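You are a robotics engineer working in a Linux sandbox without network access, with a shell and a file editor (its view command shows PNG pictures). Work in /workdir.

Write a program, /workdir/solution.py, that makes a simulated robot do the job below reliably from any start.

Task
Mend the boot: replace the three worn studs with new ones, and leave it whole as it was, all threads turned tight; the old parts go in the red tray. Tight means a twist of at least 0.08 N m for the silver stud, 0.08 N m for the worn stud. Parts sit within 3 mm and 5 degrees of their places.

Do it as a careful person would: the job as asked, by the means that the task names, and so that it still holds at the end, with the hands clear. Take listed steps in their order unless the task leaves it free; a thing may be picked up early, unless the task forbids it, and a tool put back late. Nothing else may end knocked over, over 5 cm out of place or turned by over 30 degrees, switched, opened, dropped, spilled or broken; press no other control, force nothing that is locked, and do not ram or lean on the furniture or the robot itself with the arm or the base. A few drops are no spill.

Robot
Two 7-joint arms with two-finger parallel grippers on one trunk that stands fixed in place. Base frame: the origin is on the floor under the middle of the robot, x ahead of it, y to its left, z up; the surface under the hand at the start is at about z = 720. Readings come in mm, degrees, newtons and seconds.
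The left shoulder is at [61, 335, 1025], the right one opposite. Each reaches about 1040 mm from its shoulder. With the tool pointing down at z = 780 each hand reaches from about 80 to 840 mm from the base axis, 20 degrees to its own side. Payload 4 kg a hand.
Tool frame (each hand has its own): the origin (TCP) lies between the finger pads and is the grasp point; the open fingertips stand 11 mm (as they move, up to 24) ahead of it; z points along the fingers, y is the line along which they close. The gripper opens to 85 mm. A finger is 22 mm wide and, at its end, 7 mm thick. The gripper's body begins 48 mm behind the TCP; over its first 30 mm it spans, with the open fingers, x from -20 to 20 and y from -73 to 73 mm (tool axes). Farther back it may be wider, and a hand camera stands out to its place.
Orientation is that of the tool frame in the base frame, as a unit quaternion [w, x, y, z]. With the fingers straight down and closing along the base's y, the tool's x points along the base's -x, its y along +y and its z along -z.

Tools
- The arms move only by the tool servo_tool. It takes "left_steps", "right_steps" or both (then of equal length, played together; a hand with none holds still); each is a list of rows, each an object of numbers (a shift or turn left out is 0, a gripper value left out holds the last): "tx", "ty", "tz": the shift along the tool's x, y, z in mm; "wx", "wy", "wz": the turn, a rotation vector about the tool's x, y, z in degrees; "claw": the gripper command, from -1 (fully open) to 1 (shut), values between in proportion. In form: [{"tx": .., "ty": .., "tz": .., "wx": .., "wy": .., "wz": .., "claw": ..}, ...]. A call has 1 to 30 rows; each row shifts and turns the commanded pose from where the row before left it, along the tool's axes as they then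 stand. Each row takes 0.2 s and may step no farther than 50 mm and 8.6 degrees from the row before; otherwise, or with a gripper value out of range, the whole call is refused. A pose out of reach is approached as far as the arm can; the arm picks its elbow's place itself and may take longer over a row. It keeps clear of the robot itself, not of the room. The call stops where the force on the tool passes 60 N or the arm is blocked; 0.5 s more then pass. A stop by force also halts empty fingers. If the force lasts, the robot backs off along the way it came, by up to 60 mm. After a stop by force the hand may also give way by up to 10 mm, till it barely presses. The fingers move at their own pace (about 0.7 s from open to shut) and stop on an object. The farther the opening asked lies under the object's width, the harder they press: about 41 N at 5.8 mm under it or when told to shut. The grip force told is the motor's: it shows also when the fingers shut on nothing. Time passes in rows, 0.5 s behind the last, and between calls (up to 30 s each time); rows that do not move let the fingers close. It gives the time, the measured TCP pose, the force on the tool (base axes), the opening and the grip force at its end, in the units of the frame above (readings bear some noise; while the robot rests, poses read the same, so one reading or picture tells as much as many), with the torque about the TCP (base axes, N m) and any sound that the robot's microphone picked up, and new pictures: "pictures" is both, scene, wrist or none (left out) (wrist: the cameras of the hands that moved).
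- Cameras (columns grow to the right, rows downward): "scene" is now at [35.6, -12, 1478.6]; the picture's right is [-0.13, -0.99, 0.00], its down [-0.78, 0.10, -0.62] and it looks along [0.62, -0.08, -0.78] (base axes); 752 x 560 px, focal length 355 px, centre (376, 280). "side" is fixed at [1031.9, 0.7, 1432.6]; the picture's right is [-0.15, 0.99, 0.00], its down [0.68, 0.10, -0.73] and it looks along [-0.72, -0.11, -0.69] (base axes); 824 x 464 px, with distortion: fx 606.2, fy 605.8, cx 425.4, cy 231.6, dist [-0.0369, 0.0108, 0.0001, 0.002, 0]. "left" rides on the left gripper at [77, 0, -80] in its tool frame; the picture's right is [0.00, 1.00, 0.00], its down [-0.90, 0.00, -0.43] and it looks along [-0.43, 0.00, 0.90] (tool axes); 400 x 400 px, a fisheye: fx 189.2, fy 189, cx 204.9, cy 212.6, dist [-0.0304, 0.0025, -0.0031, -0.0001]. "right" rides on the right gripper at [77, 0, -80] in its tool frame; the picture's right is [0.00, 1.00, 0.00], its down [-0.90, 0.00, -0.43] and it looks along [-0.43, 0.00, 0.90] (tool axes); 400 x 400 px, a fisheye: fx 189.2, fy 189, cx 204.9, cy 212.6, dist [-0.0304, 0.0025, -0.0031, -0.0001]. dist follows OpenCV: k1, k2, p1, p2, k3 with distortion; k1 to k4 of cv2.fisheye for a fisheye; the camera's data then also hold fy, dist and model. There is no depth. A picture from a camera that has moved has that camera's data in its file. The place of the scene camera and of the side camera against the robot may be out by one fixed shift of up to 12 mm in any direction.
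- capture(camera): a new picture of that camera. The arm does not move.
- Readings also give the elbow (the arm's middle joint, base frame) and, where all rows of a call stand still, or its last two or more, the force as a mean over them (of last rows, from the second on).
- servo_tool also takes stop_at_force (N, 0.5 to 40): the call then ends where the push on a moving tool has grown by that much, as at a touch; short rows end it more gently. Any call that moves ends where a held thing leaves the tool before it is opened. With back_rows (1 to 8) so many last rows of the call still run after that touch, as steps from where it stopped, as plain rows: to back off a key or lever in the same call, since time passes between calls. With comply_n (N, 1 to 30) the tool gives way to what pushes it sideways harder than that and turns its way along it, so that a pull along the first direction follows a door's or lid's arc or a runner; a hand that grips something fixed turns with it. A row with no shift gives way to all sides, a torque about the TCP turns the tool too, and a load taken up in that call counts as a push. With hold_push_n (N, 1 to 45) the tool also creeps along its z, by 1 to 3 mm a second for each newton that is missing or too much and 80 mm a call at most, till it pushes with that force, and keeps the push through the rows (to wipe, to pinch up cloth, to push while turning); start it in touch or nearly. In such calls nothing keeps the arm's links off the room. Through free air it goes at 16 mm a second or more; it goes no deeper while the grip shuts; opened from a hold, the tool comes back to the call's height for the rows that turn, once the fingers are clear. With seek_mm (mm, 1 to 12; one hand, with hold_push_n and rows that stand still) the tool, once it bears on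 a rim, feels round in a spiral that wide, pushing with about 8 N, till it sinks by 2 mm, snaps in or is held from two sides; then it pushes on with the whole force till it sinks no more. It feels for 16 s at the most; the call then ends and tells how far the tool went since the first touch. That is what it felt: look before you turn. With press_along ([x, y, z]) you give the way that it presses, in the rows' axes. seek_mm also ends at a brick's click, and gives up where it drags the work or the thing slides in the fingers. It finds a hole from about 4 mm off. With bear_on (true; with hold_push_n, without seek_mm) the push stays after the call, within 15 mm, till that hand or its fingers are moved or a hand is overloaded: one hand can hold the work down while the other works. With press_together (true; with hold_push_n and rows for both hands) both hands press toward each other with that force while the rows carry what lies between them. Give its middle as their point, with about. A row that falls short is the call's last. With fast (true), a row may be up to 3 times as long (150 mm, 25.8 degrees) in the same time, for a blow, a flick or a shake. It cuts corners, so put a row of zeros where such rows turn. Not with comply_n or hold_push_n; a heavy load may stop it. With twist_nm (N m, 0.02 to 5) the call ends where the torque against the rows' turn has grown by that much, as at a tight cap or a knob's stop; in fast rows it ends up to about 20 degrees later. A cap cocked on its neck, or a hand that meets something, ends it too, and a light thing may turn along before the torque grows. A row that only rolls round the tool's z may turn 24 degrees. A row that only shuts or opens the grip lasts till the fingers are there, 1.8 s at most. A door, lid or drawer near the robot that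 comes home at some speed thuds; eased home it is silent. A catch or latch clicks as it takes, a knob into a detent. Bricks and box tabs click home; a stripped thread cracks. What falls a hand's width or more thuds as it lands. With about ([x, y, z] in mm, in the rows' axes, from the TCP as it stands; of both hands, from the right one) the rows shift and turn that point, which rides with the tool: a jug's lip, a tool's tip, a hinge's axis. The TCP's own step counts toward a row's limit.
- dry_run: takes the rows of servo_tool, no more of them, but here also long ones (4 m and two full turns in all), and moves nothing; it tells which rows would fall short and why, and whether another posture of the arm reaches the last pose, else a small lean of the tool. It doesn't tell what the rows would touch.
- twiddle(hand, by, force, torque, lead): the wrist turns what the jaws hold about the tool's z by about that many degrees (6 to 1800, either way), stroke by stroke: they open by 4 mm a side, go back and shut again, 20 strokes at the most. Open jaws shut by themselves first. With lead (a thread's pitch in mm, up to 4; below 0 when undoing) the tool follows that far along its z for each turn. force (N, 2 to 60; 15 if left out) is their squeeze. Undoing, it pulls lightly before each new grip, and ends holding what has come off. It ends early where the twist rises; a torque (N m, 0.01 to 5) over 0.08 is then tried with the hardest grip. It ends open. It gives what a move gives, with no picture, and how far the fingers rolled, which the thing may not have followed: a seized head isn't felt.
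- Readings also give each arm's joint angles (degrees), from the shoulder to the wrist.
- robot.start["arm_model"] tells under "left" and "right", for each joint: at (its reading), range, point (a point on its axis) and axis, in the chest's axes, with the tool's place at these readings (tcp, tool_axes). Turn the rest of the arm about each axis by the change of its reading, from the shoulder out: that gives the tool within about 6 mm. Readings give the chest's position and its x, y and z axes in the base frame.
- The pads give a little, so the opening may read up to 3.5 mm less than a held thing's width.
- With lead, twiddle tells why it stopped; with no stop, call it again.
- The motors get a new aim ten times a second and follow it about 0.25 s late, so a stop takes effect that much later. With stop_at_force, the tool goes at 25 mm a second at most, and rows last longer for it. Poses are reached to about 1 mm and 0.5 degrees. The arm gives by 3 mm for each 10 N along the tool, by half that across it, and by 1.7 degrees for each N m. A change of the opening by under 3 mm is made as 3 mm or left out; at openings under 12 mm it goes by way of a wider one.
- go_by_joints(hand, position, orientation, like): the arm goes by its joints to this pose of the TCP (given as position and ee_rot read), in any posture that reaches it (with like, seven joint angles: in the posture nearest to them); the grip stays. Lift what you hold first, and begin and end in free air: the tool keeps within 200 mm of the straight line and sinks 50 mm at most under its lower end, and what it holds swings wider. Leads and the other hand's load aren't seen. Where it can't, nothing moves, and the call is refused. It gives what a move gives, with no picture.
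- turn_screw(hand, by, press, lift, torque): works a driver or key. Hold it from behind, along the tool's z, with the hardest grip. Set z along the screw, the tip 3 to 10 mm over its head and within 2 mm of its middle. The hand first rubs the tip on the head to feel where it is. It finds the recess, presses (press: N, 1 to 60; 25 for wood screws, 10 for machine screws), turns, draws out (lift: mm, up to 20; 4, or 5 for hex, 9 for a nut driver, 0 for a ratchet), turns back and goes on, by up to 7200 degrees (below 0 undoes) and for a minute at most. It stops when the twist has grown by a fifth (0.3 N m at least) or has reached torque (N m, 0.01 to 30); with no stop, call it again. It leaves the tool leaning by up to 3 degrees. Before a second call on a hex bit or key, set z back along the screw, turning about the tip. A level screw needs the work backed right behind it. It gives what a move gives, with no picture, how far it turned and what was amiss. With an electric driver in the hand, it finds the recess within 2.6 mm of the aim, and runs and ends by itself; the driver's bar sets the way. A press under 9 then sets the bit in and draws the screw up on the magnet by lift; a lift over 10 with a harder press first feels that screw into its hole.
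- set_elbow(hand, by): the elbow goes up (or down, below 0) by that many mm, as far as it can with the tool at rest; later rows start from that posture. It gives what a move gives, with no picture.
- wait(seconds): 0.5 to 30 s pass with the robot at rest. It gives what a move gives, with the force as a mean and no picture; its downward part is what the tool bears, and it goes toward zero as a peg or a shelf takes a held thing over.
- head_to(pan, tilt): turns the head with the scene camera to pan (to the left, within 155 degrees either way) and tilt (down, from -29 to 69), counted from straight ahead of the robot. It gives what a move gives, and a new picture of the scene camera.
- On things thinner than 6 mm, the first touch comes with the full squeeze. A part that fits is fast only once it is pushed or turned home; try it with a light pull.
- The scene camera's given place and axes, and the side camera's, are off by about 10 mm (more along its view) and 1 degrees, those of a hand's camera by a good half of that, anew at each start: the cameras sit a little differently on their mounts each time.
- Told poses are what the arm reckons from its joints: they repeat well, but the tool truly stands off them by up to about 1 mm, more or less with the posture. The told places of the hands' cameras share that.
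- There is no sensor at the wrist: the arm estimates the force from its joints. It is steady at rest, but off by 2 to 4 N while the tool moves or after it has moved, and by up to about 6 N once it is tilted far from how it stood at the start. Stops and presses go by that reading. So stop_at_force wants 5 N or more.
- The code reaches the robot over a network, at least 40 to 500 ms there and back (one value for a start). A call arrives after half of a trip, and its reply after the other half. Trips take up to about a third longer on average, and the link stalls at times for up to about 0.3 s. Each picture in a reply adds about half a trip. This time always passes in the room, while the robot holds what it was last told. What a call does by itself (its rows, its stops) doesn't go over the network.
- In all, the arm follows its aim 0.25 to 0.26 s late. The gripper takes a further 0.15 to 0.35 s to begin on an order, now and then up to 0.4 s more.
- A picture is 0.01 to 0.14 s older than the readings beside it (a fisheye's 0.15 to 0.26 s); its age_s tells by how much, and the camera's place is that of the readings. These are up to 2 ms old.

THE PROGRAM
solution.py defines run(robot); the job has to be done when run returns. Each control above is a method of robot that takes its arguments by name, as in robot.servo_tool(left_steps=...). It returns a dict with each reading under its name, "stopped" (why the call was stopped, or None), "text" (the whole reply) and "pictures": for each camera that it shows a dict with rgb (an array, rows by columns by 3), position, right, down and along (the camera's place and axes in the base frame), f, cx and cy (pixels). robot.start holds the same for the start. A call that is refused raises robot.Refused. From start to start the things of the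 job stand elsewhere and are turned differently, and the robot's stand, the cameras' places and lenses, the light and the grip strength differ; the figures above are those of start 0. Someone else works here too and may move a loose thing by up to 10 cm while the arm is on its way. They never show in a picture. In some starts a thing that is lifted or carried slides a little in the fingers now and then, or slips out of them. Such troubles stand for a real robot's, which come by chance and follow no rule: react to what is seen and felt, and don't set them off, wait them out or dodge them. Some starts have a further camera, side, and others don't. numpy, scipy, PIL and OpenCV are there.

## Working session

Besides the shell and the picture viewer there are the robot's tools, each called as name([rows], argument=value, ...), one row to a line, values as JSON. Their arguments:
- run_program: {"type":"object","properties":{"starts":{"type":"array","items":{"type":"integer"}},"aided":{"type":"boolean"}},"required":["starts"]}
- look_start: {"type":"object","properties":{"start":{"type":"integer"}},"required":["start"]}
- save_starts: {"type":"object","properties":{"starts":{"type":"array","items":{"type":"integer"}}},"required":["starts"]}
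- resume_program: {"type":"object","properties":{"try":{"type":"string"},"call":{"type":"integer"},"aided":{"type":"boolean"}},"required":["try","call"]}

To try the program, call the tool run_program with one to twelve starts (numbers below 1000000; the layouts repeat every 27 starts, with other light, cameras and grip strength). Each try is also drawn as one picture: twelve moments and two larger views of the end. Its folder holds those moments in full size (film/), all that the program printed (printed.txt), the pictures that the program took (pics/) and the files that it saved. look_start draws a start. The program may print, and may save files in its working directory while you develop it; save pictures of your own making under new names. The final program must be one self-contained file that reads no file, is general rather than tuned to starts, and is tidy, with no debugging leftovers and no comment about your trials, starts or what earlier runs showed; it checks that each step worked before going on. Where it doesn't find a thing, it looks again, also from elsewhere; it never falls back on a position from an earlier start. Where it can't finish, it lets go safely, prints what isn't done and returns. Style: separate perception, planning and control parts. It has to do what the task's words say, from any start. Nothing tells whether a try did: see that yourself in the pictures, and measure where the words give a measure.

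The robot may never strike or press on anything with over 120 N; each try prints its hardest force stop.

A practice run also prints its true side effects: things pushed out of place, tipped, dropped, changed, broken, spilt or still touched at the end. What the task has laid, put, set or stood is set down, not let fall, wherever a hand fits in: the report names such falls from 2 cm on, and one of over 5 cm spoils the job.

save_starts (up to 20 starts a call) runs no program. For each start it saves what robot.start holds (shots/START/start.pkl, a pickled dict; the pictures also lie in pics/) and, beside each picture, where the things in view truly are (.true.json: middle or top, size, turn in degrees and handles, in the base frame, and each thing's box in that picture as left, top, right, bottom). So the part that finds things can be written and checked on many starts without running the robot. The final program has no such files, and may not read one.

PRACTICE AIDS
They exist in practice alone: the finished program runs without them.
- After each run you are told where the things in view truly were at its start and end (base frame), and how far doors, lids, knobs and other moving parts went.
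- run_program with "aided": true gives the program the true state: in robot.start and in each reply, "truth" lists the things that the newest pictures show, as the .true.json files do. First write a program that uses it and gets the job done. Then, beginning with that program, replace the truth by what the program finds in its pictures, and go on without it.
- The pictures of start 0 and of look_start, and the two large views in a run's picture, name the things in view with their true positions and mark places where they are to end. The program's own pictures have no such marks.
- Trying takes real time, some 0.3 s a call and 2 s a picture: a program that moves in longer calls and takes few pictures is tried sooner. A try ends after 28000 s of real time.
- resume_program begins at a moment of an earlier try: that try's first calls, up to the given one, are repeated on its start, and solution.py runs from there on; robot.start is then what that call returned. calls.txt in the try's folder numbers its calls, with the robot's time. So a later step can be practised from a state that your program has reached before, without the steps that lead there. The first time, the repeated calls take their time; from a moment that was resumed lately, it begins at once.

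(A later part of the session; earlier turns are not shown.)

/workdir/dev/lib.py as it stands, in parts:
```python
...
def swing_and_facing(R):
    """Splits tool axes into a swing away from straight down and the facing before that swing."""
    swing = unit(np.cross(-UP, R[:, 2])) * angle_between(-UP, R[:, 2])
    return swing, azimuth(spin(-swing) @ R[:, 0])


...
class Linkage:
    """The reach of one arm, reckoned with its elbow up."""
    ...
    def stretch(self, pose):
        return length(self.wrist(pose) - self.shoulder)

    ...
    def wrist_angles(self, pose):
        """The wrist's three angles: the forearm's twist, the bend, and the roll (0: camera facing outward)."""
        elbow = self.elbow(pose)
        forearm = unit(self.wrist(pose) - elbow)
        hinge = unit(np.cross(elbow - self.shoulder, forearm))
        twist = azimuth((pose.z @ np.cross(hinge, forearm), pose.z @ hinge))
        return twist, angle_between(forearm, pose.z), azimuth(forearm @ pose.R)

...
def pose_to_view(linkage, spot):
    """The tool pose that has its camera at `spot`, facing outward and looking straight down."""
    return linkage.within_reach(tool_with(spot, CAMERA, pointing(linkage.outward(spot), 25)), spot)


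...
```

run_program(starts=[4,18], aided=true)

```text
start 4: the program ran to its end; ended at 116 s after 50 calls; force stops 0; side effects: none; picture: runs/013_start4/film.png
truly, at the start (base frame, mm): silver stud middle [520.0, -206.0, 737.0], turned 83.0 degrees; silver stud middle [686.0, 143.0, 858.0], turned -90.0 degrees; silver stud middle [634.0, 0.0, 858.0], turned -90.0 degrees; silver stud middle [767.0, 76.0, 737.0], turned -62.0 degrees; silver stud middle [624.0, -136.0, 737.0], turned -34.0 degrees; silver stud middle [693.0, -57.0, 858.0], turned -90.0 degrees; worn stud middle [644.0, 143.0, 856.0], turned -90.0 degrees; worn stud middle [693.0, 0.0, 856.0], turned -90.0 degrees; worn stud middle [641.0, -57.0, 856.0], turned -90.0 degrees; stud tray top [512.0, 72.0, 733.0], turned 127.0 degrees; red tray middle [512.0, 72.0, 740.0], turned 127.0 degrees; blue football boot middle [665.0, 35.0, 790.0], turned -90.0 degrees
truly, at the end (base frame, mm): silver stud middle [520.0, -206.0, 737.0], turned 83.0 degrees; silver stud middle [686.0, 143.0, 858.0], turned -90.0 degrees; silver stud middle [634.0, 0.0, 858.0], turned -90.0 degrees; silver stud middle [767.0, 76.0, 737.0], turned -62.0 degrees; silver stud middle [624.0, -136.0, 737.0], turned -34.0 degrees; silver stud middle [693.0, -57.0, 858.0], turned -90.0 degrees; worn stud middle [644.0, 143.0, 856.0], turned -90.0 degrees; worn stud middle [693.0, 0.0, 856.0], turned -90.0 degrees; worn stud middle [641.0, -57.0, 856.0], turned -90.0 degrees; stud tray top [512.0, 72.0, 733.0], turned 127.0 degrees; blue football boot middle [665.0, 35.0, 790.0], turned -90.0 degrees; stud changing board middle [615.0, 35.0, 730.0], turned -90.0 degrees; lasted black shoe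 middle [515.0, 640.0, 786.0], turned -90.0 degrees; red tray middle [512.0, 72.0, 740.0], turned 127.0 degrees; soling cradle middle [515.0, 640.0, 754.0], turned -90.0 degrees; new rubber outsole middle [620.0, 370.0, 731.0], turned -180.0 degrees

start 18: the program ran to its end; ended at 130 s after 51 calls; force stops 0; side effects: none; picture: runs/013_start18/film.png
truly, at the start (base frame, mm): silver stud middle [496.0, -325.0, 737.0], turned -51.0 degrees; silver stud middle [564.0, -543.0, 858.0], turned 90.0 degrees; silver stud middle [616.0, -400.0, 858.0], turned 90.0 degrees; silver stud middle [672.0, -321.0, 737.0], turned -132.0 degrees; silver stud middle [704.0, -444.0, 737.0], turned 143.0 degrees; silver stud middle [557.0, -343.0, 858.0], turned 90.0 degrees; worn stud middle [606.0, -543.0, 856.0], turned 90.0 degrees; worn stud middle [557.0, -400.0, 856.0], turned 90.0 degrees; worn stud middle [609.0, -343.0, 856.0], turned 90.0 degrees; stud tray top [725.0, -544.0, 733.0], turned 172.0 degrees; blue football boot middle [585.0, -435.0, 790.0], turned 90.0 degrees; new rubber outsole middle [630.0, -770.0, 731.0], turned 0.0 degrees; stud changing board middle [635.0, -435.0, 730.0], turned 90.0 degrees; red tray middle [725.0, -544.0, 740.0], turned 172.0 degrees; order sheet middle [330.0, -840.0, 720.0], its own corners [[231.0, -777.0, 720.0], [220.0, -881.0, 720.0], [429.0, -903.0, 720.0], [440.0, -799.0, 721.0]], 100% lying open
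truly, at the end (base frame, mm): silver stud middle [496.0, -325.0, 737.0], turned -51.0 degrees; silver stud middle [564.0, -543.0, 858.0], turned 90.0 degrees; silver stud middle [616.0, -400.0, 858.0], turned 90.0 degrees; silver stud middle [672.0, -321.0, 737.0], turned -132.0 degrees; silver stud middle [704.0, -444.0, 737.0], turned 143.0 degrees; silver stud middle [557.0, -343.0, 858.0], turned 90.0 degrees; worn stud middle [606.0, -543.0, 856.0], turned 90.0 degrees; worn stud middle [557.0, -400.0, 856.0], turned 90.0 degrees; worn stud middle [609.0, -343.0, 856.0], turned 90.0 degrees; stud tray top [725.0, -544.0, 733.0], turned 172.0 degrees; blue football boot middle [585.0, -435.0, 790.0], turned 90.0 degrees; stud changing board middle [635.0, -435.0, 730.0], turned 90.0 degrees; red tray middle [725.0, -544.0, 740.0], turned 172.0 degrees; new rubber outsole middle [630.0, -770.0, 731.0], turned 0.0 degrees
```

```bash
cd /workdir; cat runs/013_start4/trace.txt | cut -c1-170; grep -v '^  \.' runs/013_start18/trace.txt
```

```text
  . servo l 28  t 6.5 [450.0, 519.3, 1020.0] F [0.5, -1.5, 1.7] Mz 0.23 g 85.2 J [-45, 21, -27, 88, 10, 73, -8]  
  . servo r 21  t 11.4 [557.5, -26.5, 974.6] F [1.0, -0.1, -0.4] Mz 0.09 g 85.2 J [14, 27, -26, 93, 21, 38, -17]  
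over twist 0 bend 37 roll 0 stretch 512 elbow off [ 36. -50.  -5.] err [ 0.2 -0.2 -0.4]
boot 0.7604320645332336 [663.  36. 852.] -89.99999999999999
  . servo r 9  t 14.8 [734.4, 165.6, 924.0] F [0.2, -1.4, -0.1] Mz 0.1 g 85.2 J [32, 67, -24, 24, 25, 64, -6]  
survey twist 0 bend 65 roll 0 stretch 723 elbow off [ 22. -27.   2.] err [ 0.5 -0.4  0.2]
  . servo r 7  t 17.3 [724.5, 3.6, 925.2] F [1.5, -0.2, -1.5] Mz 0.07 g 85.2 J [16, 51, -24, 59, 25, 49, -14]  
survey twist 0 bend 47 roll 0 stretch 644 elbow off [ 31. -53.  -7.] err [-0.2 -0.3  0.2]
  . servo r 6  t 19.7 [719.4, -153.0, 925.1] F [1.5, 0.1, -0.5] Mz -0.01 g 85.2 J [4, 42, -21, 76, 22, 40, -15]  
survey twist 0 bend 39 roll 0 stretch 584 elbow off [ 19. -56.  -6.] err [-0.1 -0.2  0.1]
  . servo r 10  t 22.8 [435.0, -168.1, 930.9] F [1.7, -0.7, 0.0] Mz 0.11 g 85.2 J [-2, 14, -31, 120, 15, 32, -14]  
survey twist 0 bend 31 roll 0 stretch 381 elbow off [ 21. -42.  -2.] err [ 0.   0.2 -0.1]
  . servo r 6  t 25.1 [449.4, -15.3, 928.8] F [1.3, -0.2, -0.7] Mz 0.08 g 85.2 J [16, 25, -32, 106, 25, 35, -22]  
survey twist -1 bend 33 roll -1 stretch 450 elbow off [ 50. -53.  -7.] err [-0.1  0.3 -0.5]
  . servo r 7  t 27.6 [466.8, 151.6, 925.0] F [0.9, -1.4, -1.5] Mz 0.08 g 85.2 J [32, 37, -29, 88, 31, 36, -24]  
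survey twist 0 bend 33 roll 0 stretch 535 elbow off [ 67. -47. -10.] err [-0.4 -0.1  0. ]
  . servo r 24  t 34.3 [521.4, -90.1, 826.1] F [0.1, 0.6, -0.4] Mz -0.03 g 36.4 J [34, 42, 10, 89, -9, 50, -129]  
block twist 0 bend 51 roll -137 stretch 537 elbow off [-10.  24.   1.] err [0.7 0.3 0.1]
  . servo r 14  t 38.3 [489.0, -106.1, 826.3] F [-0.2, 0.1, -0.5] Mz -0.04 g 36.4 J [18, 39, -14, 96, 13, 46, -58]  
block twist 0 bend 46 roll -47 stretch 501 elbow off [ 25. -40.  -2.] err [ 0.1 -0.3  0.3]
  . servo r 14  t 42.3 [504.1, -137.5, 826.3] F [-0.1, 0.3, 0.1] Mz 0.0 g 36.4 J [0, 45, -39, 96, 34, 52, 19]  
block twist 0 bend 46 roll 47 stretch 500 elbow off [  56. -109.  -28.] err [-0.2  0.1  0.3]
  . servo r 14  t 46.2 [535.9, -122.0, 826.2] F [0.7, 0.2, -1.6] Mz 0.02 g 36.4 J [-7, 56, -58, 87, 51, 65, 99]  
block twist 0 bend 50 roll 137 stretch 536 elbow off [  90. -159.  -76.] err [-0.2  0.2  0.2]
  . servo r 18  t 51.5 [511.7, -114.4, 775.0] F [1.0, -0.8, -0.7] Mz -0.05 g 14.4 J [4, 51, -35, 94, 37, 48, 16]  
  . servo r 19 {'stop_at_force': 6.0} t 55.2 [512.3, -113.6, 765.1] F [-0.5, -0.3, 0.5] Mz 0.05 g 14.4 J [5, 52, -34, 94, 37, 47, 15] stopped in row 15 (right hand): the 
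touch 741.1 [-0.5 -0.3  0.5]
  . servo r 1  t 56.3 [511.7, -113.9, 795.3] F [0.3, -0.4, 0.3] Mz -0.07 g 14.4 J [4, 49, -36, 93, 35, 50, 17]  
  . servo r 10  t 59.8 [536.2, -224.6, 797.2] F [0.2, -0.1, -0.3] Mz 0.12 g 36.4 J [-17, 53, -50, 96, 48, 55, 74]  
stud0 twist 0 bend 42 roll 113 stretch 497 elbow off [  48. -160.  -58.] err [ 0.5 -0.4  0.2]
  . servo r 16  t 64.2 [497.2, -210.9, 797.0] F [0.2, 0.3, -0.1] Mz -0.13 g 36.4 J [1, 41, -22, 103, 22, 40, -19]  
stud0 twist 0 bend 38 roll 0 stretch 465 elbow off [ 23. -69.  -8.] err [ 0.1 -0.2  0. ]
  . servo r 16  t 68.5 [522.6, -178.9, 797.2] F [0.3, 0.4, -0.1] Mz -0.04 g 36.4 J [24, 41, 9, 97, -8, 42, -105]  
stud0 twist 0 bend 43 roll -113 stretch 498 elbow off [-4. 21.  1.] err [-0.4  0.1  0.2]
  . servo r 21  t 74.2 [756.0, 102.5, 858.6] F [0.8, -0.4, -0.8] Mz 0.05 g 36.4 J [35, 68, 16, 28, -17, 62, -147]  
stud1 twist 0 bend 64 roll -152 stretch 719 elbow off [-8. 15.  9.] err [ 0.1  0.2 -0.2]
  . servo r 24  t 80.2 [737.8, 59.5, 842.8] F [0.1, -1.2, -0.5] Mz -0.01 g 36.4 J [30, 67, -1, 33, 1, 64, -20]  
stud1 twist 0 bend 66 roll -20 stretch 711 elbow off [ 5. -5.  8.] err [-0.1  0.5  0.1]
  . servo r 26  t 86.5 [789.1, 37.8, 831.6] F [1.0, -1.1, 0.6] Mz 0.2 g 36.4 J [22, 70, -20, 32, 22, 58, 126]  
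stud1 twist 0 bend 59 roll 133 stretch 711 elbow off [ 19. -32.   0.] err [-0.4 -0.1  0.4]
  . servo r 18  t 91.4 [661.0, -179.1, 796.4] F [1.3, 0.7, -0.5] Mz 0.06 g 36.4 J [6, 57, -17, 64, 16, 61, 106]  
stud2 twist 0 bend 61 roll 116 stretch 629 elbow off [ 14. -49.  -4.] err [ 0.2  0.6 -0.6]
  . servo r 20  t 96.5 [565.9, -153.1, 796.9] F [0.1, 0.7, 0.2] Mz -0.01 g 36.4 J [24, 46, 9, 86, -8, 48, 7]  
stud2 twist 0 bend 48 roll 0 stretch 546 elbow off [-6. 23.  1.] err [-0.1  0.4 -0.1]
  . servo r 26  t 102.8 [622.2, -133.4, 821.4] F [-0.8, 0.5, 0.0] Mz 0.09 g 36.4 J [40, 56, 45, 71, -39, 67, -125]  
stud2 twist 0 bend 60 roll -150 stretch 608 elbow off [-31. 116. -34.] err [-0.4  0.  -0.6]
  . servo r 13  t 106.6 [685.0, 21.9, 911.8] F [0.1, 0.5, -0.8] Mz 0.03 g 36.4 J [37, 63, 35, 30, -32, 86, -102]  
worn twist 0 bend 84 roll -112 stretch 716 elbow off [-20.  42.  -3.] err [ 0.4 -0.   0.1]
  . servo r 16  t 111.0 [671.7, -11.2, 911.5] F [0.3, -0.4, 0.7] Mz -0.03 g 36.4 J [32, 64, 23, 26, -21, 92, 5]  
worn twist 0 bend 93 roll 0 stretch 722 elbow off [-11.  22.   6.] err [0.8 0.4 0.5]
  . servo r 16  t 115.3 [706.9, -19.6, 911.6] F [1.5, 0.4, -0.2] Mz -0.08 g 36.4 J [28, 62, 9, 29, -8, 84, 114]  
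worn twist 0 bend 85 roll 112 stretch 717 elbow off [-3.  7.  8.] err [ 0.6 -0.3 -0.1]
over twist 0 bend 30 roll 0 stretch 418 elbow off [-1. -5. -1.] err [-0.1  0.3 -0.3]
boot 0.6862731575965881 [ 585. -429.  852.] 90.0
survey twist 0 bend 31 roll 0 stretch 365 elbow off [ 2.  4. -1.] err [-0.9  0.3  0.4]
survey twist 0 bend 32 roll 0 stretch 320 elbow off [-1. -1. -1.] err [0.1 0.6 0.1]
survey twist 0 bend 32 roll -1 stretch 316 elbow off [ 0. -3. -0.] err [ 0.1  0.8 -0.3]
survey twist 0 bend 31 roll 0 stretch 513 elbow off [  4. -30.  -1.] err [ 0.4 -0.1 -0.3]
survey twist 1 bend 31 roll 1 stretch 514 elbow off [ -3. -23.  -1.] err [ 0.2 -0.1 -0.6]
survey twist 1 bend 35 roll 1 stretch 555 elbow off [ -6. -14.  -1.] err [-0.2 -0.5 -0.6]
block twist 0 bend 80 roll -136 stretch 707 elbow off [-2. 34. -1.] err [ 0.6  0.  -0.8]
block twist 0 bend 71 roll -47 stretch 671 elbow off [-1. 10.  1.] err [ 0.2 -0.4 -0.8]
block twist 0 bend 71 roll 46 stretch 670 elbow off [  3. -31.  -2.] err [ 0.2 -0.  -0.9]
block twist 0 bend 80 roll 136 stretch 706 elbow off [  5. -46. -10.] err [-0.6 -0.5 -0.5]
touch 741.1 [-0.6 -1.1  1.8]
stud0 twist -1 bend 40 roll 149 stretch 450 elbow off [   8. -111.  -22.] err [-0.  -0.  -0.3]
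stud0 twist 0 bend 31 roll 46 stretch 401 elbow off [ -1. -28.  -2.] err [-0.6  0.3  0.2]
stud0 twist 0 bend 34 roll -77 stretch 428 elbow off [-6. 52. -3.] err [ 0.3 -0.5 -0.2]
stud1 twist 0 bend 63 roll -115 stretch 643 elbow off [ -5.  73. -13.] err [0.3 0.  0.6]
stud1 twist 0 bend 62 roll 0 stretch 623 elbow off [ 1. 14.  0.] err [-0.5 -0.5  0.7]
stud1 twist 0 bend 67 roll 134 stretch 662 elbow off [ -2. -56. -10.] err [ 0.4 -0.1 -0.1]
stud2 twist 0 bend 68 roll 112 stretch 666 elbow off [ -7. -41.  -7.] err [-1.2 -0.1  0.6]
stud2 twist 0 bend 61 roll 0 stretch 633 elbow off [ 3. 13. -1.] err [-0.   0.3  0. ]
stud2 twist 0 bend 68 roll -112 stretch 667 elbow off [ 10.  63. -12.] err [ 0.6 -0.1  0. ]
worn twist 0 bend 61 roll -113 stretch 548 elbow off [ 13.  82. -12.] err [-0.3  0.1  0. ]
worn twist 0 bend 58 roll -1 stretch 516 elbow off [ 2. 10.  0.] err [0.4 0.8 0.7]
worn twist 0 bend 61 roll 113 stretch 548 elbow off [ -9. -61.  -8.] err [ 0.3 -0.   0. ]
```

run_program(starts=[29,30,34,10,38,41,42,47,36,44], aided=true)

```text
start 29: the program ran to its end; ended at 108 s after 50 calls; force stops 0; side effects: none; picture: runs/014_start29/film.png
truly, at the start (base frame, mm): silver stud middle [582.0, -176.0, 737.0], turned 51.0 degrees; silver stud middle [686.0, 93.0, 858.0], turned -90.0 degrees; silver stud middle [634.0, -50.0, 858.0], turned -90.0 degrees; silver stud middle [492.0, -273.0, 738.0], turned -171.0 degrees; silver stud middle [460.0, -193.0, 738.0], turned -172.0 degrees; silver stud middle [693.0, -107.0, 858.0], turned -90.0 degrees; worn stud middle [644.0, 93.0, 856.0], turned -90.0 degrees; worn stud middle [693.0, -50.0, 856.0], turned -90.0 degrees; worn stud middle [641.0, -107.0, 856.0], turned -90.0 degrees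; stud tray top [516.0, 68.0, 733.0], turned -142.0 degrees; blue football boot middle [665.0, -15.0, 790.0], turned -90.0 degrees; red tray middle [516.0, 68.0, 740.0], turned -142.0 degrees; stud changing board middle [615.0, -15.0, 730.0], turned -90.0 degrees
truly, at the end (base frame, mm): silver stud middle [582.0, -176.0, 737.0], turned 51.0 degrees; silver stud middle [686.0, 93.0, 858.0], turned -90.0 degrees; silver stud middle [634.0, -50.0, 858.0], turned -90.0 degrees; silver stud middle [492.0, -273.0, 738.0], turned -172.0 degrees; silver stud middle [460.0, -193.0, 738.0], turned -172.0 degrees; silver stud middle [693.0, -107.0, 858.0], turned -90.0 degrees; worn stud middle [644.0, 93.0, 856.0], turned -90.0 degrees; worn stud middle [693.0, -50.0, 856.0], turned -90.0 degrees; worn stud middle [641.0, -107.0, 856.0], turned -90.0 degrees; stud tray top [516.0, 68.0, 733.0], turned -142.0 degrees; blue football boot middle [665.0, -15.0, 790.0], turned -90.0 degrees; stud changing board middle [615.0, -15.0, 730.0], turned -90.0 degrees; lasted black shoe middle [515.0, 590.0, 786.0], turned -90.0 degrees; soling cradle middle [515.0, 590.0, 754.0], turned -90.0 degrees; red tray middle [516.0, 68.0, 740.0], turned -142.0 degrees; new rubber outsole middle [620.0, 320.0, 731.0], turned -180.0 degrees

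start 30: the program ran to its end; ended at 101 s after 50 calls; force stops 0; side effects: none; picture: runs/014_start30/film.png
truly, at the start (base frame, mm): silver stud middle [454.0, -349.0, 728.0], turned 174.0 degrees; silver stud middle [564.0, -543.0, 858.0], turned 90.0 degrees; silver stud middle [616.0, -400.0, 858.0], turned 90.0 degrees; silver stud middle [644.0, -186.0, 737.0], turned 161.0 degrees; silver stud middle [706.0, -372.0, 737.0], turned 71.0 degrees; silver stud middle [557.0, -343.0, 858.0], turned 90.0 degrees; worn stud middle [606.0, -543.0, 856.0], turned 90.0 degrees; worn stud middle [557.0, -400.0, 856.0], turned 90.0 degrees; worn stud middle [609.0, -343.0, 856.0], turned 90.0 degrees; stud tray top [728.0, -461.0, 733.0], turned 36.0 degrees; blue football boot middle [585.0, -435.0, 790.0], turned 90.0 degrees; new rubber outsole middle [630.0, -770.0, 731.0], turned 0.0 degrees; stud changing board middle [635.0, -435.0, 730.0], turned 90.0 degrees; order sheet middle [330.0, -840.0, 720.0], its own corners [[231.0, -777.0, 720.0], [220.0, -881.0, 720.0], [429.0, -903.0, 720.0], [440.0, -799.0, 721.0]], 100% lying open
truly, at the end (base frame, mm): silver stud middle [454.0, -349.0, 728.0], turned 174.0 degrees; silver stud middle [564.0, -543.0, 858.0], turned 90.0 degrees; silver stud middle [616.0, -400.0, 858.0], turned 90.0 degrees; silver stud middle [644.0, -186.0, 737.0], turned 161.0 degrees; silver stud middle [706.0, -372.0, 737.0], turned 71.0 degrees; silver stud middle [557.0, -343.0, 858.0], turned 90.0 degrees; worn stud middle [606.0, -543.0, 856.0], turned 90.0 degrees; worn stud middle [557.0, -400.0, 856.0], turned 90.0 degrees; worn stud middle [609.0, -343.0, 856.0], turned 90.0 degrees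; stud tray top [728.0, -461.0, 733.0], turned 36.0 degrees; blue football boot middle [585.0, -435.0, 790.0], turned 90.0 degrees; stud changing board middle [635.0, -435.0, 730.0], turned 90.0 degrees; red tray middle [728.0, -461.0, 740.0], turned 36.0 degrees; new rubber outsole middle [630.0, -770.0, 731.0], turned 0.0 degrees; order sheet middle [330.0, -840.0, 720.0], its own corners [[231.0, -777.0, 720.0], [220.0, -881.0, 720.0], [429.0, -903.0, 720.0], [440.0, -799.0, 721.0]], 100% lying open

start 34: the program ran to its end; ended at 15 s after 4 calls; force stops 0; side effects: none; picture: runs/014_start34/film.png
truly, at the start (base frame, mm): silver stud middle [737.0, -336.0, 737.0], turned 177.0 degrees; silver stud middle [736.0, -7.0, 858.0], turned -90.0 degrees; silver stud middle [684.0, -150.0, 858.0], turned -90.0 degrees; silver stud middle [648.0, -386.0, 728.0], turned 178.0 degrees; silver stud middle [485.0, -248.0, 730.0], turned 176.0 degrees; silver stud middle [743.0, -207.0, 858.0], turned -90.0 degrees; worn stud middle [694.0, -7.0, 856.0], turned -90.0 degrees; worn stud middle [743.0, -150.0, 856.0], turned -90.0 degrees; worn stud middle [691.0, -207.0, 856.0], turned -90.0 degrees; stud tray top [565.0, 55.0, 733.0], turned -90.0 degrees; red tray middle [565.0, 55.0, 740.0], turned -90.0 degrees; new rubber outsole middle [670.0, 220.0, 731.0], turned -180.0 degrees; blue football boot middle [715.0, -115.0, 790.0], turned -90.0 degrees
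truly, at the end (base frame, mm): silver stud middle [737.0, -336.0, 737.0], turned 177.0 degrees; silver stud middle [736.0, -7.0, 858.0], turned -90.0 degrees; silver stud middle [684.0, -150.0, 858.0], turned -90.0 degrees; silver stud middle [648.0, -386.0, 728.0], turned 178.0 degrees; silver stud middle [485.0, -248.0, 730.0], turned 176.0 degrees; silver stud middle [743.0, -207.0, 858.0], turned -90.0 degrees; worn stud middle [694.0, -7.0, 856.0], turned -90.0 degrees; worn stud middle [743.0, -150.0, 856.0], turned -90.0 degrees; worn stud middle [691.0, -207.0, 856.0], turned -90.0 degrees; stud tray top [565.0, 55.0, 733.0], turned -90.0 degrees; blue football boot middle [715.0, -115.0, 790.0], turned -90.0 degrees; lasted black shoe middle [565.0, 490.0, 786.0], turned -90.0 degrees; stud changing board middle [665.0, -115.0, 730.0], turned -90.0 degrees; red tray middle [565.0, 55.0, 740.0], turned -90.0 degrees; soling cradle middle [565.0, 490.0, 754.0], turned -90.0 degrees; new rubber outsole middle [670.0, 220.0, 731.0], turned -180.0 degrees
Traceback (most recent call last):
  File "solution.py", line 652, in run
    try: collect(spy)
         ~~~~~~~^^^^^
  File "solution.py", line 676, in collect
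    see('survey', pose_to_view(K, at_height(t, 1030)))
    ~~~^^^^^^^^^^^^^^^^^^^^^^^^^^^^^^^^^^^^^^^^^^^^^^^
  File "solution.py", line 667, in see
    arm.travel(room, pose, gap); robot.tag = tag
    ~~~~~~~~~~^^^^^^^^^^^^^^^^^
  File "solution.py", line 611, in travel
    raise Trouble(f'the {self.side} hand did not get where it was sent ({stopped})')
<run_path>.Trouble: the right hand did not get where it was sent (None)

start 10: the program ran to its end; ended at 104 s after 50 calls; force stops 0; side effects: none; picture: runs/014_start10/film.png
truly, at the start (base frame, mm): silver stud middle [532.0, -55.0, 737.0], turned 61.0 degrees; silver stud middle [686.0, 93.0, 858.0], turned -90.0 degrees; silver stud middle [634.0, -50.0, 858.0], turned -90.0 degrees; silver stud middle [757.0, 11.0, 737.0], turned 81.0 degrees; silver stud middle [576.0, -245.0, 737.0], turned -31.0 degrees; silver stud middle [693.0, -107.0, 858.0], turned -90.0 degrees; worn stud middle [644.0, 93.0, 856.0], turned -90.0 degrees; worn stud middle [693.0, -50.0, 856.0], turned -90.0 degrees; worn stud middle [641.0, -107.0, 856.0], turned -90.0 degrees; stud tray top [515.0, 155.0, 733.0], turned -90.0 degrees; red tray middle [515.0, 155.0, 740.0], turned -90.0 degrees; blue football boot middle [665.0, -15.0, 790.0], turned -90.0 degrees
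truly, at the end (base frame, mm): silver stud middle [532.0, -55.0, 737.0], turned 61.0 degrees; silver stud middle [686.0, 93.0, 858.0], turned -90.0 degrees; silver stud middle [634.0, -50.0, 858.0], turned -90.0 degrees; silver stud middle [757.0, 11.0, 737.0], turned 81.0 degrees; silver stud middle [576.0, -245.0, 737.0], turned -31.0 degrees; silver stud middle [693.0, -107.0, 858.0], turned -90.0 degrees; worn stud middle [644.0, 93.0, 856.0], turned -90.0 degrees; worn stud middle [693.0, -50.0, 856.0], turned -90.0 degrees; worn stud middle [641.0, -107.0, 856.0], turned -90.0 degrees; stud tray top [515.0, 155.0, 733.0], turned -90.0 degrees; blue football boot middle [665.0, -15.0, 790.0], turned -90.0 degrees; stud changing board middle [615.0, -15.0, 730.0], turned -90.0 degrees; lasted black shoe middle [515.0, 590.0, 786.0], turned -90.0 degrees; soling cradle middle [515.0, 590.0, 754.0], turned -90.0 degrees; red tray middle [515.0, 155.0, 740.0], turned -90.0 degrees; new rubber outsole middle [620.0, 320.0, 731.0], turned -180.0 degrees

start 38: the program ran to its end; ended at 116 s after 50 calls; force stops 0; side effects: none; picture: runs/014_start38/film.png
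truly, at the start (base frame, mm): silver stud middle [570.0, -286.0, 729.0], turned 171.0 degrees; silver stud middle [686.0, 93.0, 858.0], turned -90.0 degrees; silver stud middle [634.0, -50.0, 858.0], turned -90.0 degrees; silver stud middle [576.0, -123.0, 737.0], turned 11.0 degrees; silver stud middle [487.0, 12.0, 737.0], turned -2.0 degrees; silver stud middle [693.0, -107.0, 858.0], turned -90.0 degrees; worn stud middle [644.0, 93.0, 856.0], turned -90.0 degrees; worn stud middle [693.0, -50.0, 856.0], turned -90.0 degrees; worn stud middle [641.0, -107.0, 856.0], turned -90.0 degrees; stud tray top [515.0, 155.0, 733.0], turned -90.0 degrees; red tray middle [515.0, 155.0, 740.0], turned -90.0 degrees; blue football boot middle [665.0, -15.0, 790.0], turned -90.0 degrees
truly, at the end (base frame, mm): silver stud middle [570.0, -286.0, 729.0], turned 171.0 degrees; silver stud middle [686.0, 93.0, 858.0], turned -90.0 degrees; silver stud middle [634.0, -50.0, 858.0], turned -90.0 degrees; silver stud middle [576.0, -123.0, 737.0], turned 11.0 degrees; silver stud middle [487.0, 12.0, 737.0], turned -2.0 degrees; silver stud middle [693.0, -107.0, 858.0], turned -90.0 degrees; worn stud middle [644.0, 93.0, 856.0], turned -90.0 degrees; worn stud middle [693.0, -50.0, 856.0], turned -90.0 degrees; worn stud middle [641.0, -107.0, 856.0], turned -90.0 degrees; stud tray top [515.0, 155.0, 733.0], turned -90.0 degrees; blue football boot middle [665.0, -15.0, 790.0], turned -90.0 degrees; stud changing board middle [615.0, -15.0, 730.0], turned -90.0 degrees; red tray middle [515.0, 155.0, 740.0], turned -90.0 degrees; lasted black shoe middle [515.0, 590.0, 786.0], turned -90.0 degrees; soling cradle middle [515.0, 590.0, 754.0], turned -90.0 degrees;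 new rubber outsole middle [620.0, 320.0, 731.0], turned -180.0 degrees

start 41: the program ran to its end; ended at 101 s after 50 calls; force stops 0; side effects: none; picture: runs/014_start41/film.png
truly, at the start (base frame, mm): silver stud middle [509.0, -293.0, 729.0], turned -18.0 degrees; silver stud middle [686.0, 93.0, 858.0], turned -90.0 degrees; silver stud middle [634.0, -50.0, 858.0], turned -90.0 degrees; silver stud middle [510.0, 63.0, 737.0], turned 57.0 degrees; silver stud middle [563.0, -81.0, 738.0], turned 46.0 degrees; silver stud middle [693.0, -107.0, 858.0], turned -90.0 degrees; worn stud middle [644.0, 93.0, 856.0], turned -90.0 degrees; worn stud middle [693.0, -50.0, 856.0], turned -90.0 degrees; worn stud middle [641.0, -107.0, 856.0], turned -90.0 degrees; stud tray top [515.0, 155.0, 733.0], turned -90.0 degrees; red tray middle [515.0, 155.0, 740.0], turned -90.0 degrees; blue football boot middle [665.0, -15.0, 790.0], turned -90.0 degrees; stud changing board middle [615.0, -15.0, 730.0], turned -90.0 degrees; new rubber outsole middle [620.0, 320.0, 731.0], turned -180.0 degrees
truly, at the end (base frame, mm): silver stud middle [509.0, -293.0, 729.0], turned -18.0 degrees; silver stud middle [686.0, 93.0, 858.0], turned -90.0 degrees; silver stud middle [634.0, -50.0, 858.0], turned -90.0 degrees; silver stud middle [510.0, 63.0, 737.0], turned 57.0 degrees; silver stud middle [563.0, -81.0, 738.0], turned 46.0 degrees; silver stud middle [693.0, -107.0, 858.0], turned -90.0 degrees; worn stud middle [644.0, 93.0, 856.0], turned -90.0 degrees; worn stud middle [693.0, -50.0, 856.0], turned -90.0 degrees; worn stud middle [641.0, -107.0, 856.0], turned -90.0 degrees; stud tray top [515.0, 155.0, 733.0], turned -90.0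 degrees; blue football boot middle [665.0, -15.0, 790.0], turned -90.0 degrees; stud changing board middle [615.0, -15.0, 730.0], turned -90.0 degrees; red tray middle [515.0, 155.0, 740.0], turned -90.0 degrees; lasted black shoe middle [515.0, 590.0, 786.0], turned -90.0 degrees; soling cradle middle [515.0, 590.0, 754.0], turned -90.0 degrees; new rubber outsole middle [620.0, 320.0, 731.0], turned -180.0 degrees

start 42: the program ran to its end; ended at 9 s after 2 calls; force stops 0; side effects: none; picture: runs/014_start42/film.png
truly, at the start (base frame, mm): silver stud middle [629.0, -235.0, 737.0], turned 140.0 degrees; silver stud middle [834.0, -207.0, 858.0], turned -135.0 degrees; silver stud middle [696.0, -272.0, 858.0], turned -135.0 degrees; silver stud middle [677.0, -440.0, 737.0], turned -54.0 degrees; silver stud middle [720.0, -423.0, 737.0], turned 171.0 degrees; silver stud middle [697.0, -354.0, 858.0], turned -135.0 degrees; worn stud middle [804.0, -178.0, 856.0], turned -135.0 degrees; worn stud middle [737.0, -313.0, 856.0], turned -135.0 degrees; worn stud middle [660.0, -317.0, 856.0], turned -135.0 degrees; stud tray top [711.0, -94.0, 733.0], turned -133.0 degrees
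truly, at the end (base frame, mm): silver stud middle [629.0, -235.0, 737.0], turned 140.0 degrees; silver stud middle [834.0, -207.0, 858.0], turned -135.0 degrees; silver stud middle [696.0, -272.0, 858.0], turned -135.0 degrees; silver stud middle [677.0, -440.0, 737.0], turned -54.0 degrees; silver stud middle [720.0, -423.0, 737.0], turned 171.0 degrees; silver stud middle [697.0, -354.0, 858.0], turned -135.0 degrees; worn stud middle [804.0, -178.0, 856.0], turned -135.0 degrees; worn stud middle [737.0, -313.0, 856.0], turned -135.0 degrees; worn stud middle [660.0, -317.0, 856.0], turned -135.0 degrees; stud tray top [711.0, -94.0, 733.0], turned -133.0 degrees; blue football boot middle [742.0, -269.0, 790.0], turned -135.0 degrees; stud changing board middle [707.0, -233.0, 730.0], turned -135.0 degrees; red tray middle [711.0, -94.0, 740.0], turned -133.0 degrees
Traceback (most recent call last):
  File "solution.py", line 652, in run
    try: collect(spy)
         ~~~~~~~^^^^^
  File "solution.py", line 670, in collect
    v = see('over', pose_to_view(K, at_height(boot.p - 60 * level(K.outward(boot.p)), 1080)))
  File "solution.py", line 667, in see
    arm.travel(room, pose, gap); robot.tag = tag
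    ~~~~~~~~~~^^^^^^^^^^^^^^^^^
  File "solution.py", line 611, in travel
    raise Trouble(f'the {self.side} hand did not get where it was sent ({stopped})')
<run_path>.Trouble: the right hand did not get where it was sent (None)

start 47: the program ran to its end; ended at 102 s after 50 calls; force stops 0; side effects: none; picture: runs/014_start47/film.png
truly, at the start (base frame, mm): silver stud middle [583.0, -102.0, 737.0], turned 63.0 degrees; silver stud middle [686.0, 93.0, 858.0], turned -90.0 degrees; silver stud middle [634.0, -50.0, 858.0], turned -90.0 degrees; silver stud middle [813.0, -140.0, 728.0], turned -1.0 degrees; silver stud middle [581.0, -155.0, 737.0], turned 37.0 degrees; silver stud middle [693.0, -107.0, 858.0], turned -90.0 degrees; worn stud middle [644.0, 93.0, 856.0], turned -90.0 degrees; worn stud middle [693.0, -50.0, 856.0], turned -90.0 degrees; worn stud middle [641.0, -107.0, 856.0], turned -90.0 degrees; stud tray top [504.0, 14.0, 733.0], turned -123.0 degrees; blue football boot middle [665.0, -15.0, 790.0], turned -90.0 degrees; red tray middle [504.0, 14.0, 740.0], turned -123.0 degrees; stud changing board middle [615.0, -15.0, 730.0], turned -90.0 degrees; new rubber outsole middle [620.0, 320.0, 731.0], turned -180.0 degrees
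truly, at the end (base frame, mm): silver stud middle [583.0, -102.0, 737.0], turned 63.0 degrees; silver stud middle [686.0, 93.0, 858.0], turned -90.0 degrees; silver stud middle [634.0, -50.0, 858.0], turned -90.0 degrees; silver stud middle [813.0, -140.0, 728.0], turned -1.0 degrees; silver stud middle [581.0, -155.0, 737.0], turned 37.0 degrees; silver stud middle [693.0, -107.0, 858.0], turned -90.0 degrees; worn stud middle [644.0, 93.0, 856.0], turned -90.0 degrees; worn stud middle [693.0, -50.0, 856.0], turned -90.0 degrees; worn stud middle [641.0, -107.0, 856.0], turned -90.0 degrees; stud tray top [504.0, 14.0, 733.0], turned -123.0 degrees; blue football boot middle [665.0, -15.0, 790.0], turned -90.0 degrees; stud changing board middle [615.0, -15.0, 730.0], turned -90.0 degrees; lasted black shoe middle [515.0, 590.0, 786.0], turned -90.0 degrees; red tray middle [504.0, 14.0, 740.0], turned -123.0 degrees; soling cradle middle [515.0, 590.0, 754.0], turned -90.0 degrees; new rubber outsole middle [620.0, 320.0, 731.0], turned -180.0 degrees

start 36: the program ran to its end; ended at 122 s after 50 calls; force stops 0; side effects: none; picture: runs/014_start36/film.png
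truly, at the start (base frame, mm): silver stud middle [475.0, -571.0, 737.0], turned 124.0 degrees; silver stud middle [564.0, -543.0, 858.0], turned 90.0 degrees; silver stud middle [616.0, -400.0, 858.0], turned 90.0 degrees; silver stud middle [674.0, -350.0, 737.0], turned 49.0 degrees; silver stud middle [712.0, -496.0, 737.0], turned -131.0 degrees; silver stud middle [557.0, -343.0, 858.0], turned 90.0 degrees; worn stud middle [606.0, -543.0, 856.0], turned 90.0 degrees; worn stud middle [557.0, -400.0, 856.0], turned 90.0 degrees; worn stud middle [609.0, -343.0, 856.0], turned 90.0 degrees; stud tray top [735.0, -605.0, 733.0], turned 90.0 degrees; blue football boot middle [585.0, -435.0, 790.0], turned 90.0 degrees
truly, at the end (base frame, mm): silver stud middle [475.0, -571.0, 737.0], turned 124.0 degrees; silver stud middle [564.0, -543.0, 858.0], turned 90.0 degrees; silver stud middle [616.0, -400.0, 858.0], turned 90.0 degrees; silver stud middle [674.0, -350.0, 737.0], turned 49.0 degrees; silver stud middle [712.0, -496.0, 737.0], turned -131.0 degrees; silver stud middle [557.0, -343.0, 858.0], turned 90.0 degrees; worn stud middle [606.0, -543.0, 856.0], turned 90.0 degrees; worn stud middle [557.0, -400.0, 856.0], turned 90.0 degrees; worn stud middle [609.0, -343.0, 856.0], turned 90.0 degrees; stud tray top [735.0, -605.0, 733.0], turned 90.0 degrees; blue football boot middle [585.0, -435.0, 790.0], turned 90.0 degrees; red tray middle [735.0, -605.0, 740.0], turned 90.0 degrees; stud changing board middle [635.0, -435.0, 730.0], turned 90.0 degrees; new rubber outsole middle [630.0, -770.0, 731.0], turned 0.0 degrees; order sheet middle [330.0, -840.0, 720.0], its own corners [[231.0, -777.0, 720.0], [220.0, -881.0, 720.0], [429.0, -903.0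, 720.0], [440.0, -799.0, 721.0]], 100% lying open

start 44: the program ran to its end; ended at 111 s after 50 calls; force stops 0; side effects: none; picture: runs/014_start44/film.png
truly, at the start (base frame, mm): silver stud middle [590.0, 115.0, 737.0], turned 162.0 degrees; silver stud middle [686.0, 93.0, 858.0], turned -90.0 degrees; silver stud middle [634.0, -50.0, 858.0], turned -90.0 degrees; silver stud middle [459.0, -165.0, 738.0], turned 58.0 degrees; silver stud middle [594.0, -189.0, 737.0], turned -110.0 degrees; silver stud middle [693.0, -107.0, 858.0], turned -90.0 degrees; worn stud middle [644.0, 93.0, 856.0], turned -90.0 degrees; worn stud middle [693.0, -50.0, 856.0], turned -90.0 degrees; worn stud middle [641.0, -107.0, 856.0], turned -90.0 degrees; stud tray top [517.0, 73.0, 733.0], turned -90.0 degrees; red tray middle [517.0, 73.0, 740.0], turned -90.0 degrees; new rubber outsole middle [620.0, 320.0, 731.0], turned -180.0 degrees; blue football boot middle [665.0, -15.0, 790.0], turned -90.0 degrees; stud changing board middle [615.0, -15.0, 730.0], turned -90.0 degrees
truly, at the end (base frame, mm): silver stud middle [590.0, 115.0, 737.0], turned 162.0 degrees; silver stud middle [686.0, 93.0, 858.0], turned -90.0 degrees; silver stud middle [634.0, -50.0, 858.0], turned -90.0 degrees; silver stud middle [459.0, -165.0, 738.0], turned 58.0 degrees; silver stud middle [594.0, -189.0, 737.0], turned -110.0 degrees; silver stud middle [693.0, -107.0, 858.0], turned -90.0 degrees; worn stud middle [644.0, 93.0, 856.0], turned -90.0 degrees; worn stud middle [693.0, -50.0, 856.0], turned -90.0 degrees; worn stud middle [641.0, -107.0, 856.0], turned -90.0 degrees; stud tray top [517.0, 73.0, 733.0], turned -90.0 degrees; blue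 football boot middle [665.0, -15.0, 790.0], turned -90.0 degrees; stud changing board middle [615.0, -15.0, 730.0], turned -90.0 degrees; lasted black shoe middle [515.0, 590.0, 786.0], turned -90.0 degrees; soling cradle middle [515.0, 590.0, 754.0], turned -90.0 degrees; red tray middle [517.0, 73.0, 740.0], turned -90.0 degrees; new rubber outsole middle [620.0, 320.0, 731.0], turned -180.0 degrees
```

```bash
cd /workdir; grep touch runs/014*/trace.txt
```

```text
runs/014_start10/trace.txt:touch 741.6 [0.6 1.2 2.5]
runs/014_start29/trace.txt:touch 741.2 [-1.1 -0.4  2.4]
runs/014_start30/trace.txt:touch 741.5 [-0.7  0.   1.8]
runs/014_start36/trace.txt:touch 741.6 [-0.3  1.2  3.2]
runs/014_start38/trace.txt:touch 741.3 [0.6 0.5 1.4]
runs/014_start41/trace.txt:touch 741.0 [ 0.  -0.7  2.2]
runs/014_start44/trace.txt:touch 741.7 [-0.6 -0.2  1. ]
runs/014_start47/trace.txt:touch 741.4 [-0.2 -1.2  1.3]
```

```bash
cd /workdir; cat runs/014_start34/trace.txt runs/014_start42/trace.txt | cut -c1-200; cd dev; python - <<'E'
from lib import *
import pickle
K=Linkage((60,-335,1025))
for spot in [(690,-262,1080),(805,30,1030),(680,-120,1080)]:
    p=pose_to_view(K,np.array(spot,float)); print(p.p,K.wrist_angles(p),K.stretch(p),swing_and_facing(p.R))
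E
```

```text
  . servo l 28  t 6.5 [450.0, 520.0, 1019.1] F [-0.7, -0.3, -1.3] Mz 0.01 g 85.2 J [-11, 19, 21, 89, -7, 73, 8]  
  . servo r 23  t 11.8 [637.2, -131.8, 974.7] F [0.8, 1.2, 0.8] Mz 0.06 g 85.2 J [168, -34, 134, 90, 38, 44, -27]  
over twist 0 bend 38 roll 0 stretch 528 elbow off [ 44. -99. -24.] err [-0.9  1.  -0.3]
boot 0.8178138732910156 [ 720. -114.  852.] -89.99999999999999
  . servo r 8  t 15.0 [732.8, -29.4, 941.7] F [0.0, 1.0, -0.8] Mz 0.16 g 85.2 J [175, -71, 89, 63, 88, 78, -36]  
  . servo l 28  t 6.5 [450.2, 520.2, 1020.5] F [-1.4, 0.2, -0.7] Mz 0.05 g 85.1 J [4, 21, 42, 90, -14, 75, 16]  
  . servo r 26  t 8.8 [506.4, -318.0, 1067.2] F [-2.5, 1.5, -0.3] Mz 0.14 g 85.1 J [-36, 66, -124, 87, 71, 117, 176]  
[ 654.26287465 -266.14096849  974.95377088] (-2.4847894139612895e-15, 37.40918561979657, -1.4977042195062675e-16) 521.1611024724801 (array([  2.87757187, -24.83383942,   0.        ]), 6.60955874040089)
[772.6928299   14.17165492 924.95377088] (-9.632483284827837e-15, 55.928515561993805, -6.808089255365263e-15) 686.9572830908601 (array([ 10.99916617, -22.45035286,   0.        ]), 26.10175308473619)
[ 646.00947868 -131.78703562  974.95377088] (2.6464781874553123e-14, 39.292239478244845, 2.2339646356020976e-14) 540.985272954663 (array([  8.19084767, -23.62011885,   0.        ]), 19.125226020787096)
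```

```bash
cd /workdir; python - <<'E'
import pickle
for n in range(27):
    s=pickle.load(open(f'shots/{n}/start.pkl','rb'))
    print(n,'L',[round(v) for v in s['left_joint angles']],'R',[round(v) for v in s['right_joint angles']],s['right_elbow'],s['right_ee_rot'],s['chest position'][2])
E
cat runs/014_start42/calls.txt | cut -c1-200; grep -h "servo l" runs/014*/trace.txt | cut -c1-200
```

```text
0 L [11, 21, -27, 80, 9, 81, 142] R [-16, 18, -52, 86, 14, 84, 143] [178.8, -371.0, 1425.9] [-0.001, -0.001, 1.0, 0.0] 1024.9
1 L [-5, 11, -32, 82, 6, 89, 153] R [-1, 16, -35, 73, 9, 94, 147] [170.1, -338.0, 1431.0] [0.0, 0.0, 1.0, 0.0] 1024.9
2 L [6, 15, -26, 72, 6, 95, 150] R [-18, 26, -49, 81, 19, 82, 150] [226.0, -393.0, 1406.0] [0.0, 0.0, 1.0, 0.0] 1024.8
3 L [36, 42, 3, 38, -2, 100, 146] R [-21, 23, 26, 78, -10, 81, -134] [216.0, -395.1, 1409.9] [0.001, 0.001, 1.0, 0.0] 1024.9
4 L [-35, 26, -83, 84, 26, 92, 133] R [-34, 34, -76, 84, 33, 87, 139] [245.1, -467.0, 1378.0] [0.0, 0.0, 1.0, 0.0] 1024.8
5 L [-6, 20, -25, 84, 9, 78, 160] R [-21, 18, -58, 88, 16, 82, 143] [174.9, -384.1, 1426.1] [0.001, 0.0, 1.0, 0.001] 1024.6
6 L [49, 36, 10, 46, -6, 98, 138] R [-6, 5, 21, 83, -2, 93, -152] [95.0, -340.0, 1443.9] [0.0, -0.001, 1.0, 0.0] 1024.6
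7 L [37, 9, 0, 79, 0, 92, 143] R [124, -30, 73, 92, 29, 96, 131] [183.1, -496.9, 1391.0] [0.0, 0.0, 1.0, 0.0] 1024.9
8 L [4, 17, -31, 84, 9, 81, 146] R [-20, 18, -56, 88, 15, 82, 143] [175.0, -380.9, 1425.9] [0.0, 0.0, 1.0, 0.0] 1024.8
9 L [52, 24, 4, 74, -2, 82, 132] R [-32, -1, 0, 95, 0, 86, -148] [51.7, -332.0, 1446.0] [0.0, 0.0, 1.0, 0.0] 1024.9
10 L [6, 14, -25, 75, 6, 92, 150] R [-37, 19, -75, 88, 19, 87, 142] [160.1, -418.1, 1423.9] [0.001, 0.0, 1.0, 0.0] 1024.7
11 L [0, 16, -35, 80, 9, 87, 146] R [-9, 16, -43, 84, 11, 84, 146] [170.1, -355.2, 1430.0] [0.001, 0.001, 1.0, 0.001] 1024.7
12 L [-5, 11, -31, 90, 6, 81, 154] R [-37, 34, -78, 85, 33, 88, 140] [234.2, -476.0, 1379.0] [0.001, 0.0, 1.0, 0.0] 1024.8
13 L [3, 19, -32, 85, 10, 80, 144] R [-26, 16, -62, 78, 14, 95, 146] [154.0, -385.9, 1431.1] [0.002, 0.0, 1.0, -0.001] 1024.8
14 L [0, 15, -32, 80, 8, 87, 148] R [-26, 30, -63, 80, 26, 86, 144] [241.0, -426.0, 1392.1] [-0.001, -0.001, 1.0, 0.001] 1024.8
15 L [36, 26, -1, 54, 0, 100, 144] R [113, -29, 65, 91, 27, 101, 134] [146.9, -511.0, 1394.0] [0.001, 0.0, 1.0, 0.001] 1024.8
16 L [3, 19, -35, 79, 11, 85, 143] R [-25, 12, -55, 81, 10, 92, 151] [134.0, -372.9, 1437.2] [0.001, -0.001, 1.0, 0.0] 1024.9
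17 L [-3, 10, -28, 80, 5, 91, 155] R [-39, 18, -76, 87, 18, 88, 143] [153.2, -417.8, 1426.0] [0.003, -0.002, 1.0, -0.002] 1024.7
18 L [41, 32, 2, 44, -1, 104, 140] R [-14, 25, 33, 74, -13, 85, -134] [230.9, -380.1, 1406.0] [0.0, 0.0, 1.0, 0.0] 1024.9
19 L [34, 8, -3, 80, 0, 92, 144] R [-43, 32, -79, 89, 31, 85, 143] [212.0, -485.9, 1385.1] [0.001, -0.001, 1.0, 0.0] 1024.7
20 L [6, 17, -28, 80, 8, 85, 146] R [-21, 20, -60, 86, 17, 84, 141] [184.1, -386.1, 1423.0] [0.0, 0.0, 1.0, 0.0] 1024.9
21 L [14, 21, -25, 73, 9, 88, 142] R [-30, 28, -64, 83, 26, 84, 146] [225.2, -435.1, 1398.1] [0.001, 0.0, 1.0, 0.0] 1024.7
22 L [40, 30, 2, 47, -1, 103, 141] R [45, 22, 79, 89, -22, 86, -145] [183.9, -222.0, 1411.9] [0.001, -0.001, 1.0, -0.002] 1024.7
23 L [-17, 23, -61, 84, 20, 84, 136] R [-39, 33, -79, 86, 32, 87, 141] [228.0, -480.1, 1381.2] [0.0, 0.0, 1.0, 0.0] 1024.9
24 L [40, 48, 4, 28, -3, 104, 142] R [14, 21, 52, 84, -16, 83, -142] [214.1, -298.9, 1414.9] [-0.001, 0.0, 1.0, -0.001] 1024.7
25 L [-2, 16, -36, 79, 9, 88, 147] R [-13, 15, -47, 76, 11, 93, 148] [159.0, -361.1, 1432.8] [-0.001, -0.001, 1.0, 0.001] 1024.9
26 L [-18, 23, -44, 80, 16, 83, 153] R [-12, 27, -45, 78, 19, 83, 147] [244.0, -376.0, 1400.1] [0.0, 0.0, 1.0, 0.0] 1024.7
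1 6.5 s servo_tool
2 8.8 s servo_tool
  . servo l 28  t 6.5 [450.1, 519.9, 1019.6] F [-1.0, -1.0, 0.5] Mz 0.11 g 85.1 J [-13, 19, 18, 89, -6, 73, 7]  
  . servo l 28  t 6.6 [450.2, 520.0, 1021.6] F [-0.8, -0.1, 0.3] Mz 0.03 g 85.2 J [-12, 19, 20, 89, -6, 73, 8]  
  . servo l 28  t 6.5 [449.7, 520.6, 1020.2] F [1.5, 0.8, -1.2] Mz 0.16 g 85.1 J [10, 24, 53, 90, -19, 76, 20]  
  . servo l 28  t 6.5 [450.0, 520.0, 1019.1] F [-0.7, -0.3, -1.3] Mz 0.01 g 85.2 J [-11, 19, 21, 89, -7, 73, 8]  
  . servo l 28  t 6.6 [450.2, 520.0, 1020.2] F [2.4, -1.8, 2.0] Mz -0.09 g 85.1 J [6, 22, 46, 90, -16, 75, 18]  
  . servo l 28  t 6.6 [449.9, 519.7, 1020.2] F [1.3, -0.5, 2.7] Mz -0.09 g 85.1 J [-26, 19, 1, 89, 0, 73, 2]  
  . servo l 28  t 6.5 [449.9, 520.5, 1020.2] F [-1.4, 0.9, -0.7] Mz 0.09 g 85.2 J [-19, 18, 10, 89, -3, 73, 4]  
  . servo l 28  t 6.5 [450.2, 520.2, 1020.5] F [-1.4, 0.2, -0.7] Mz 0.05 g 85.1 J [4, 21, 42, 90, -14, 75, 16]  
  . servo l 28  t 6.5 [449.8, 520.5, 1020.2] F [0.2, 0.0, 1.1] Mz 0.26 g 85.3 J [-31, 19, -6, 89, 2, 73, -1]  
  . servo l 28  t 6.4 [450.8, 519.9, 1020.7] F [0.2, -1.0, 0.2] Mz -0.02 g 85.1 J [-16, 19, 13, 89, -4, 73, 6]  
```

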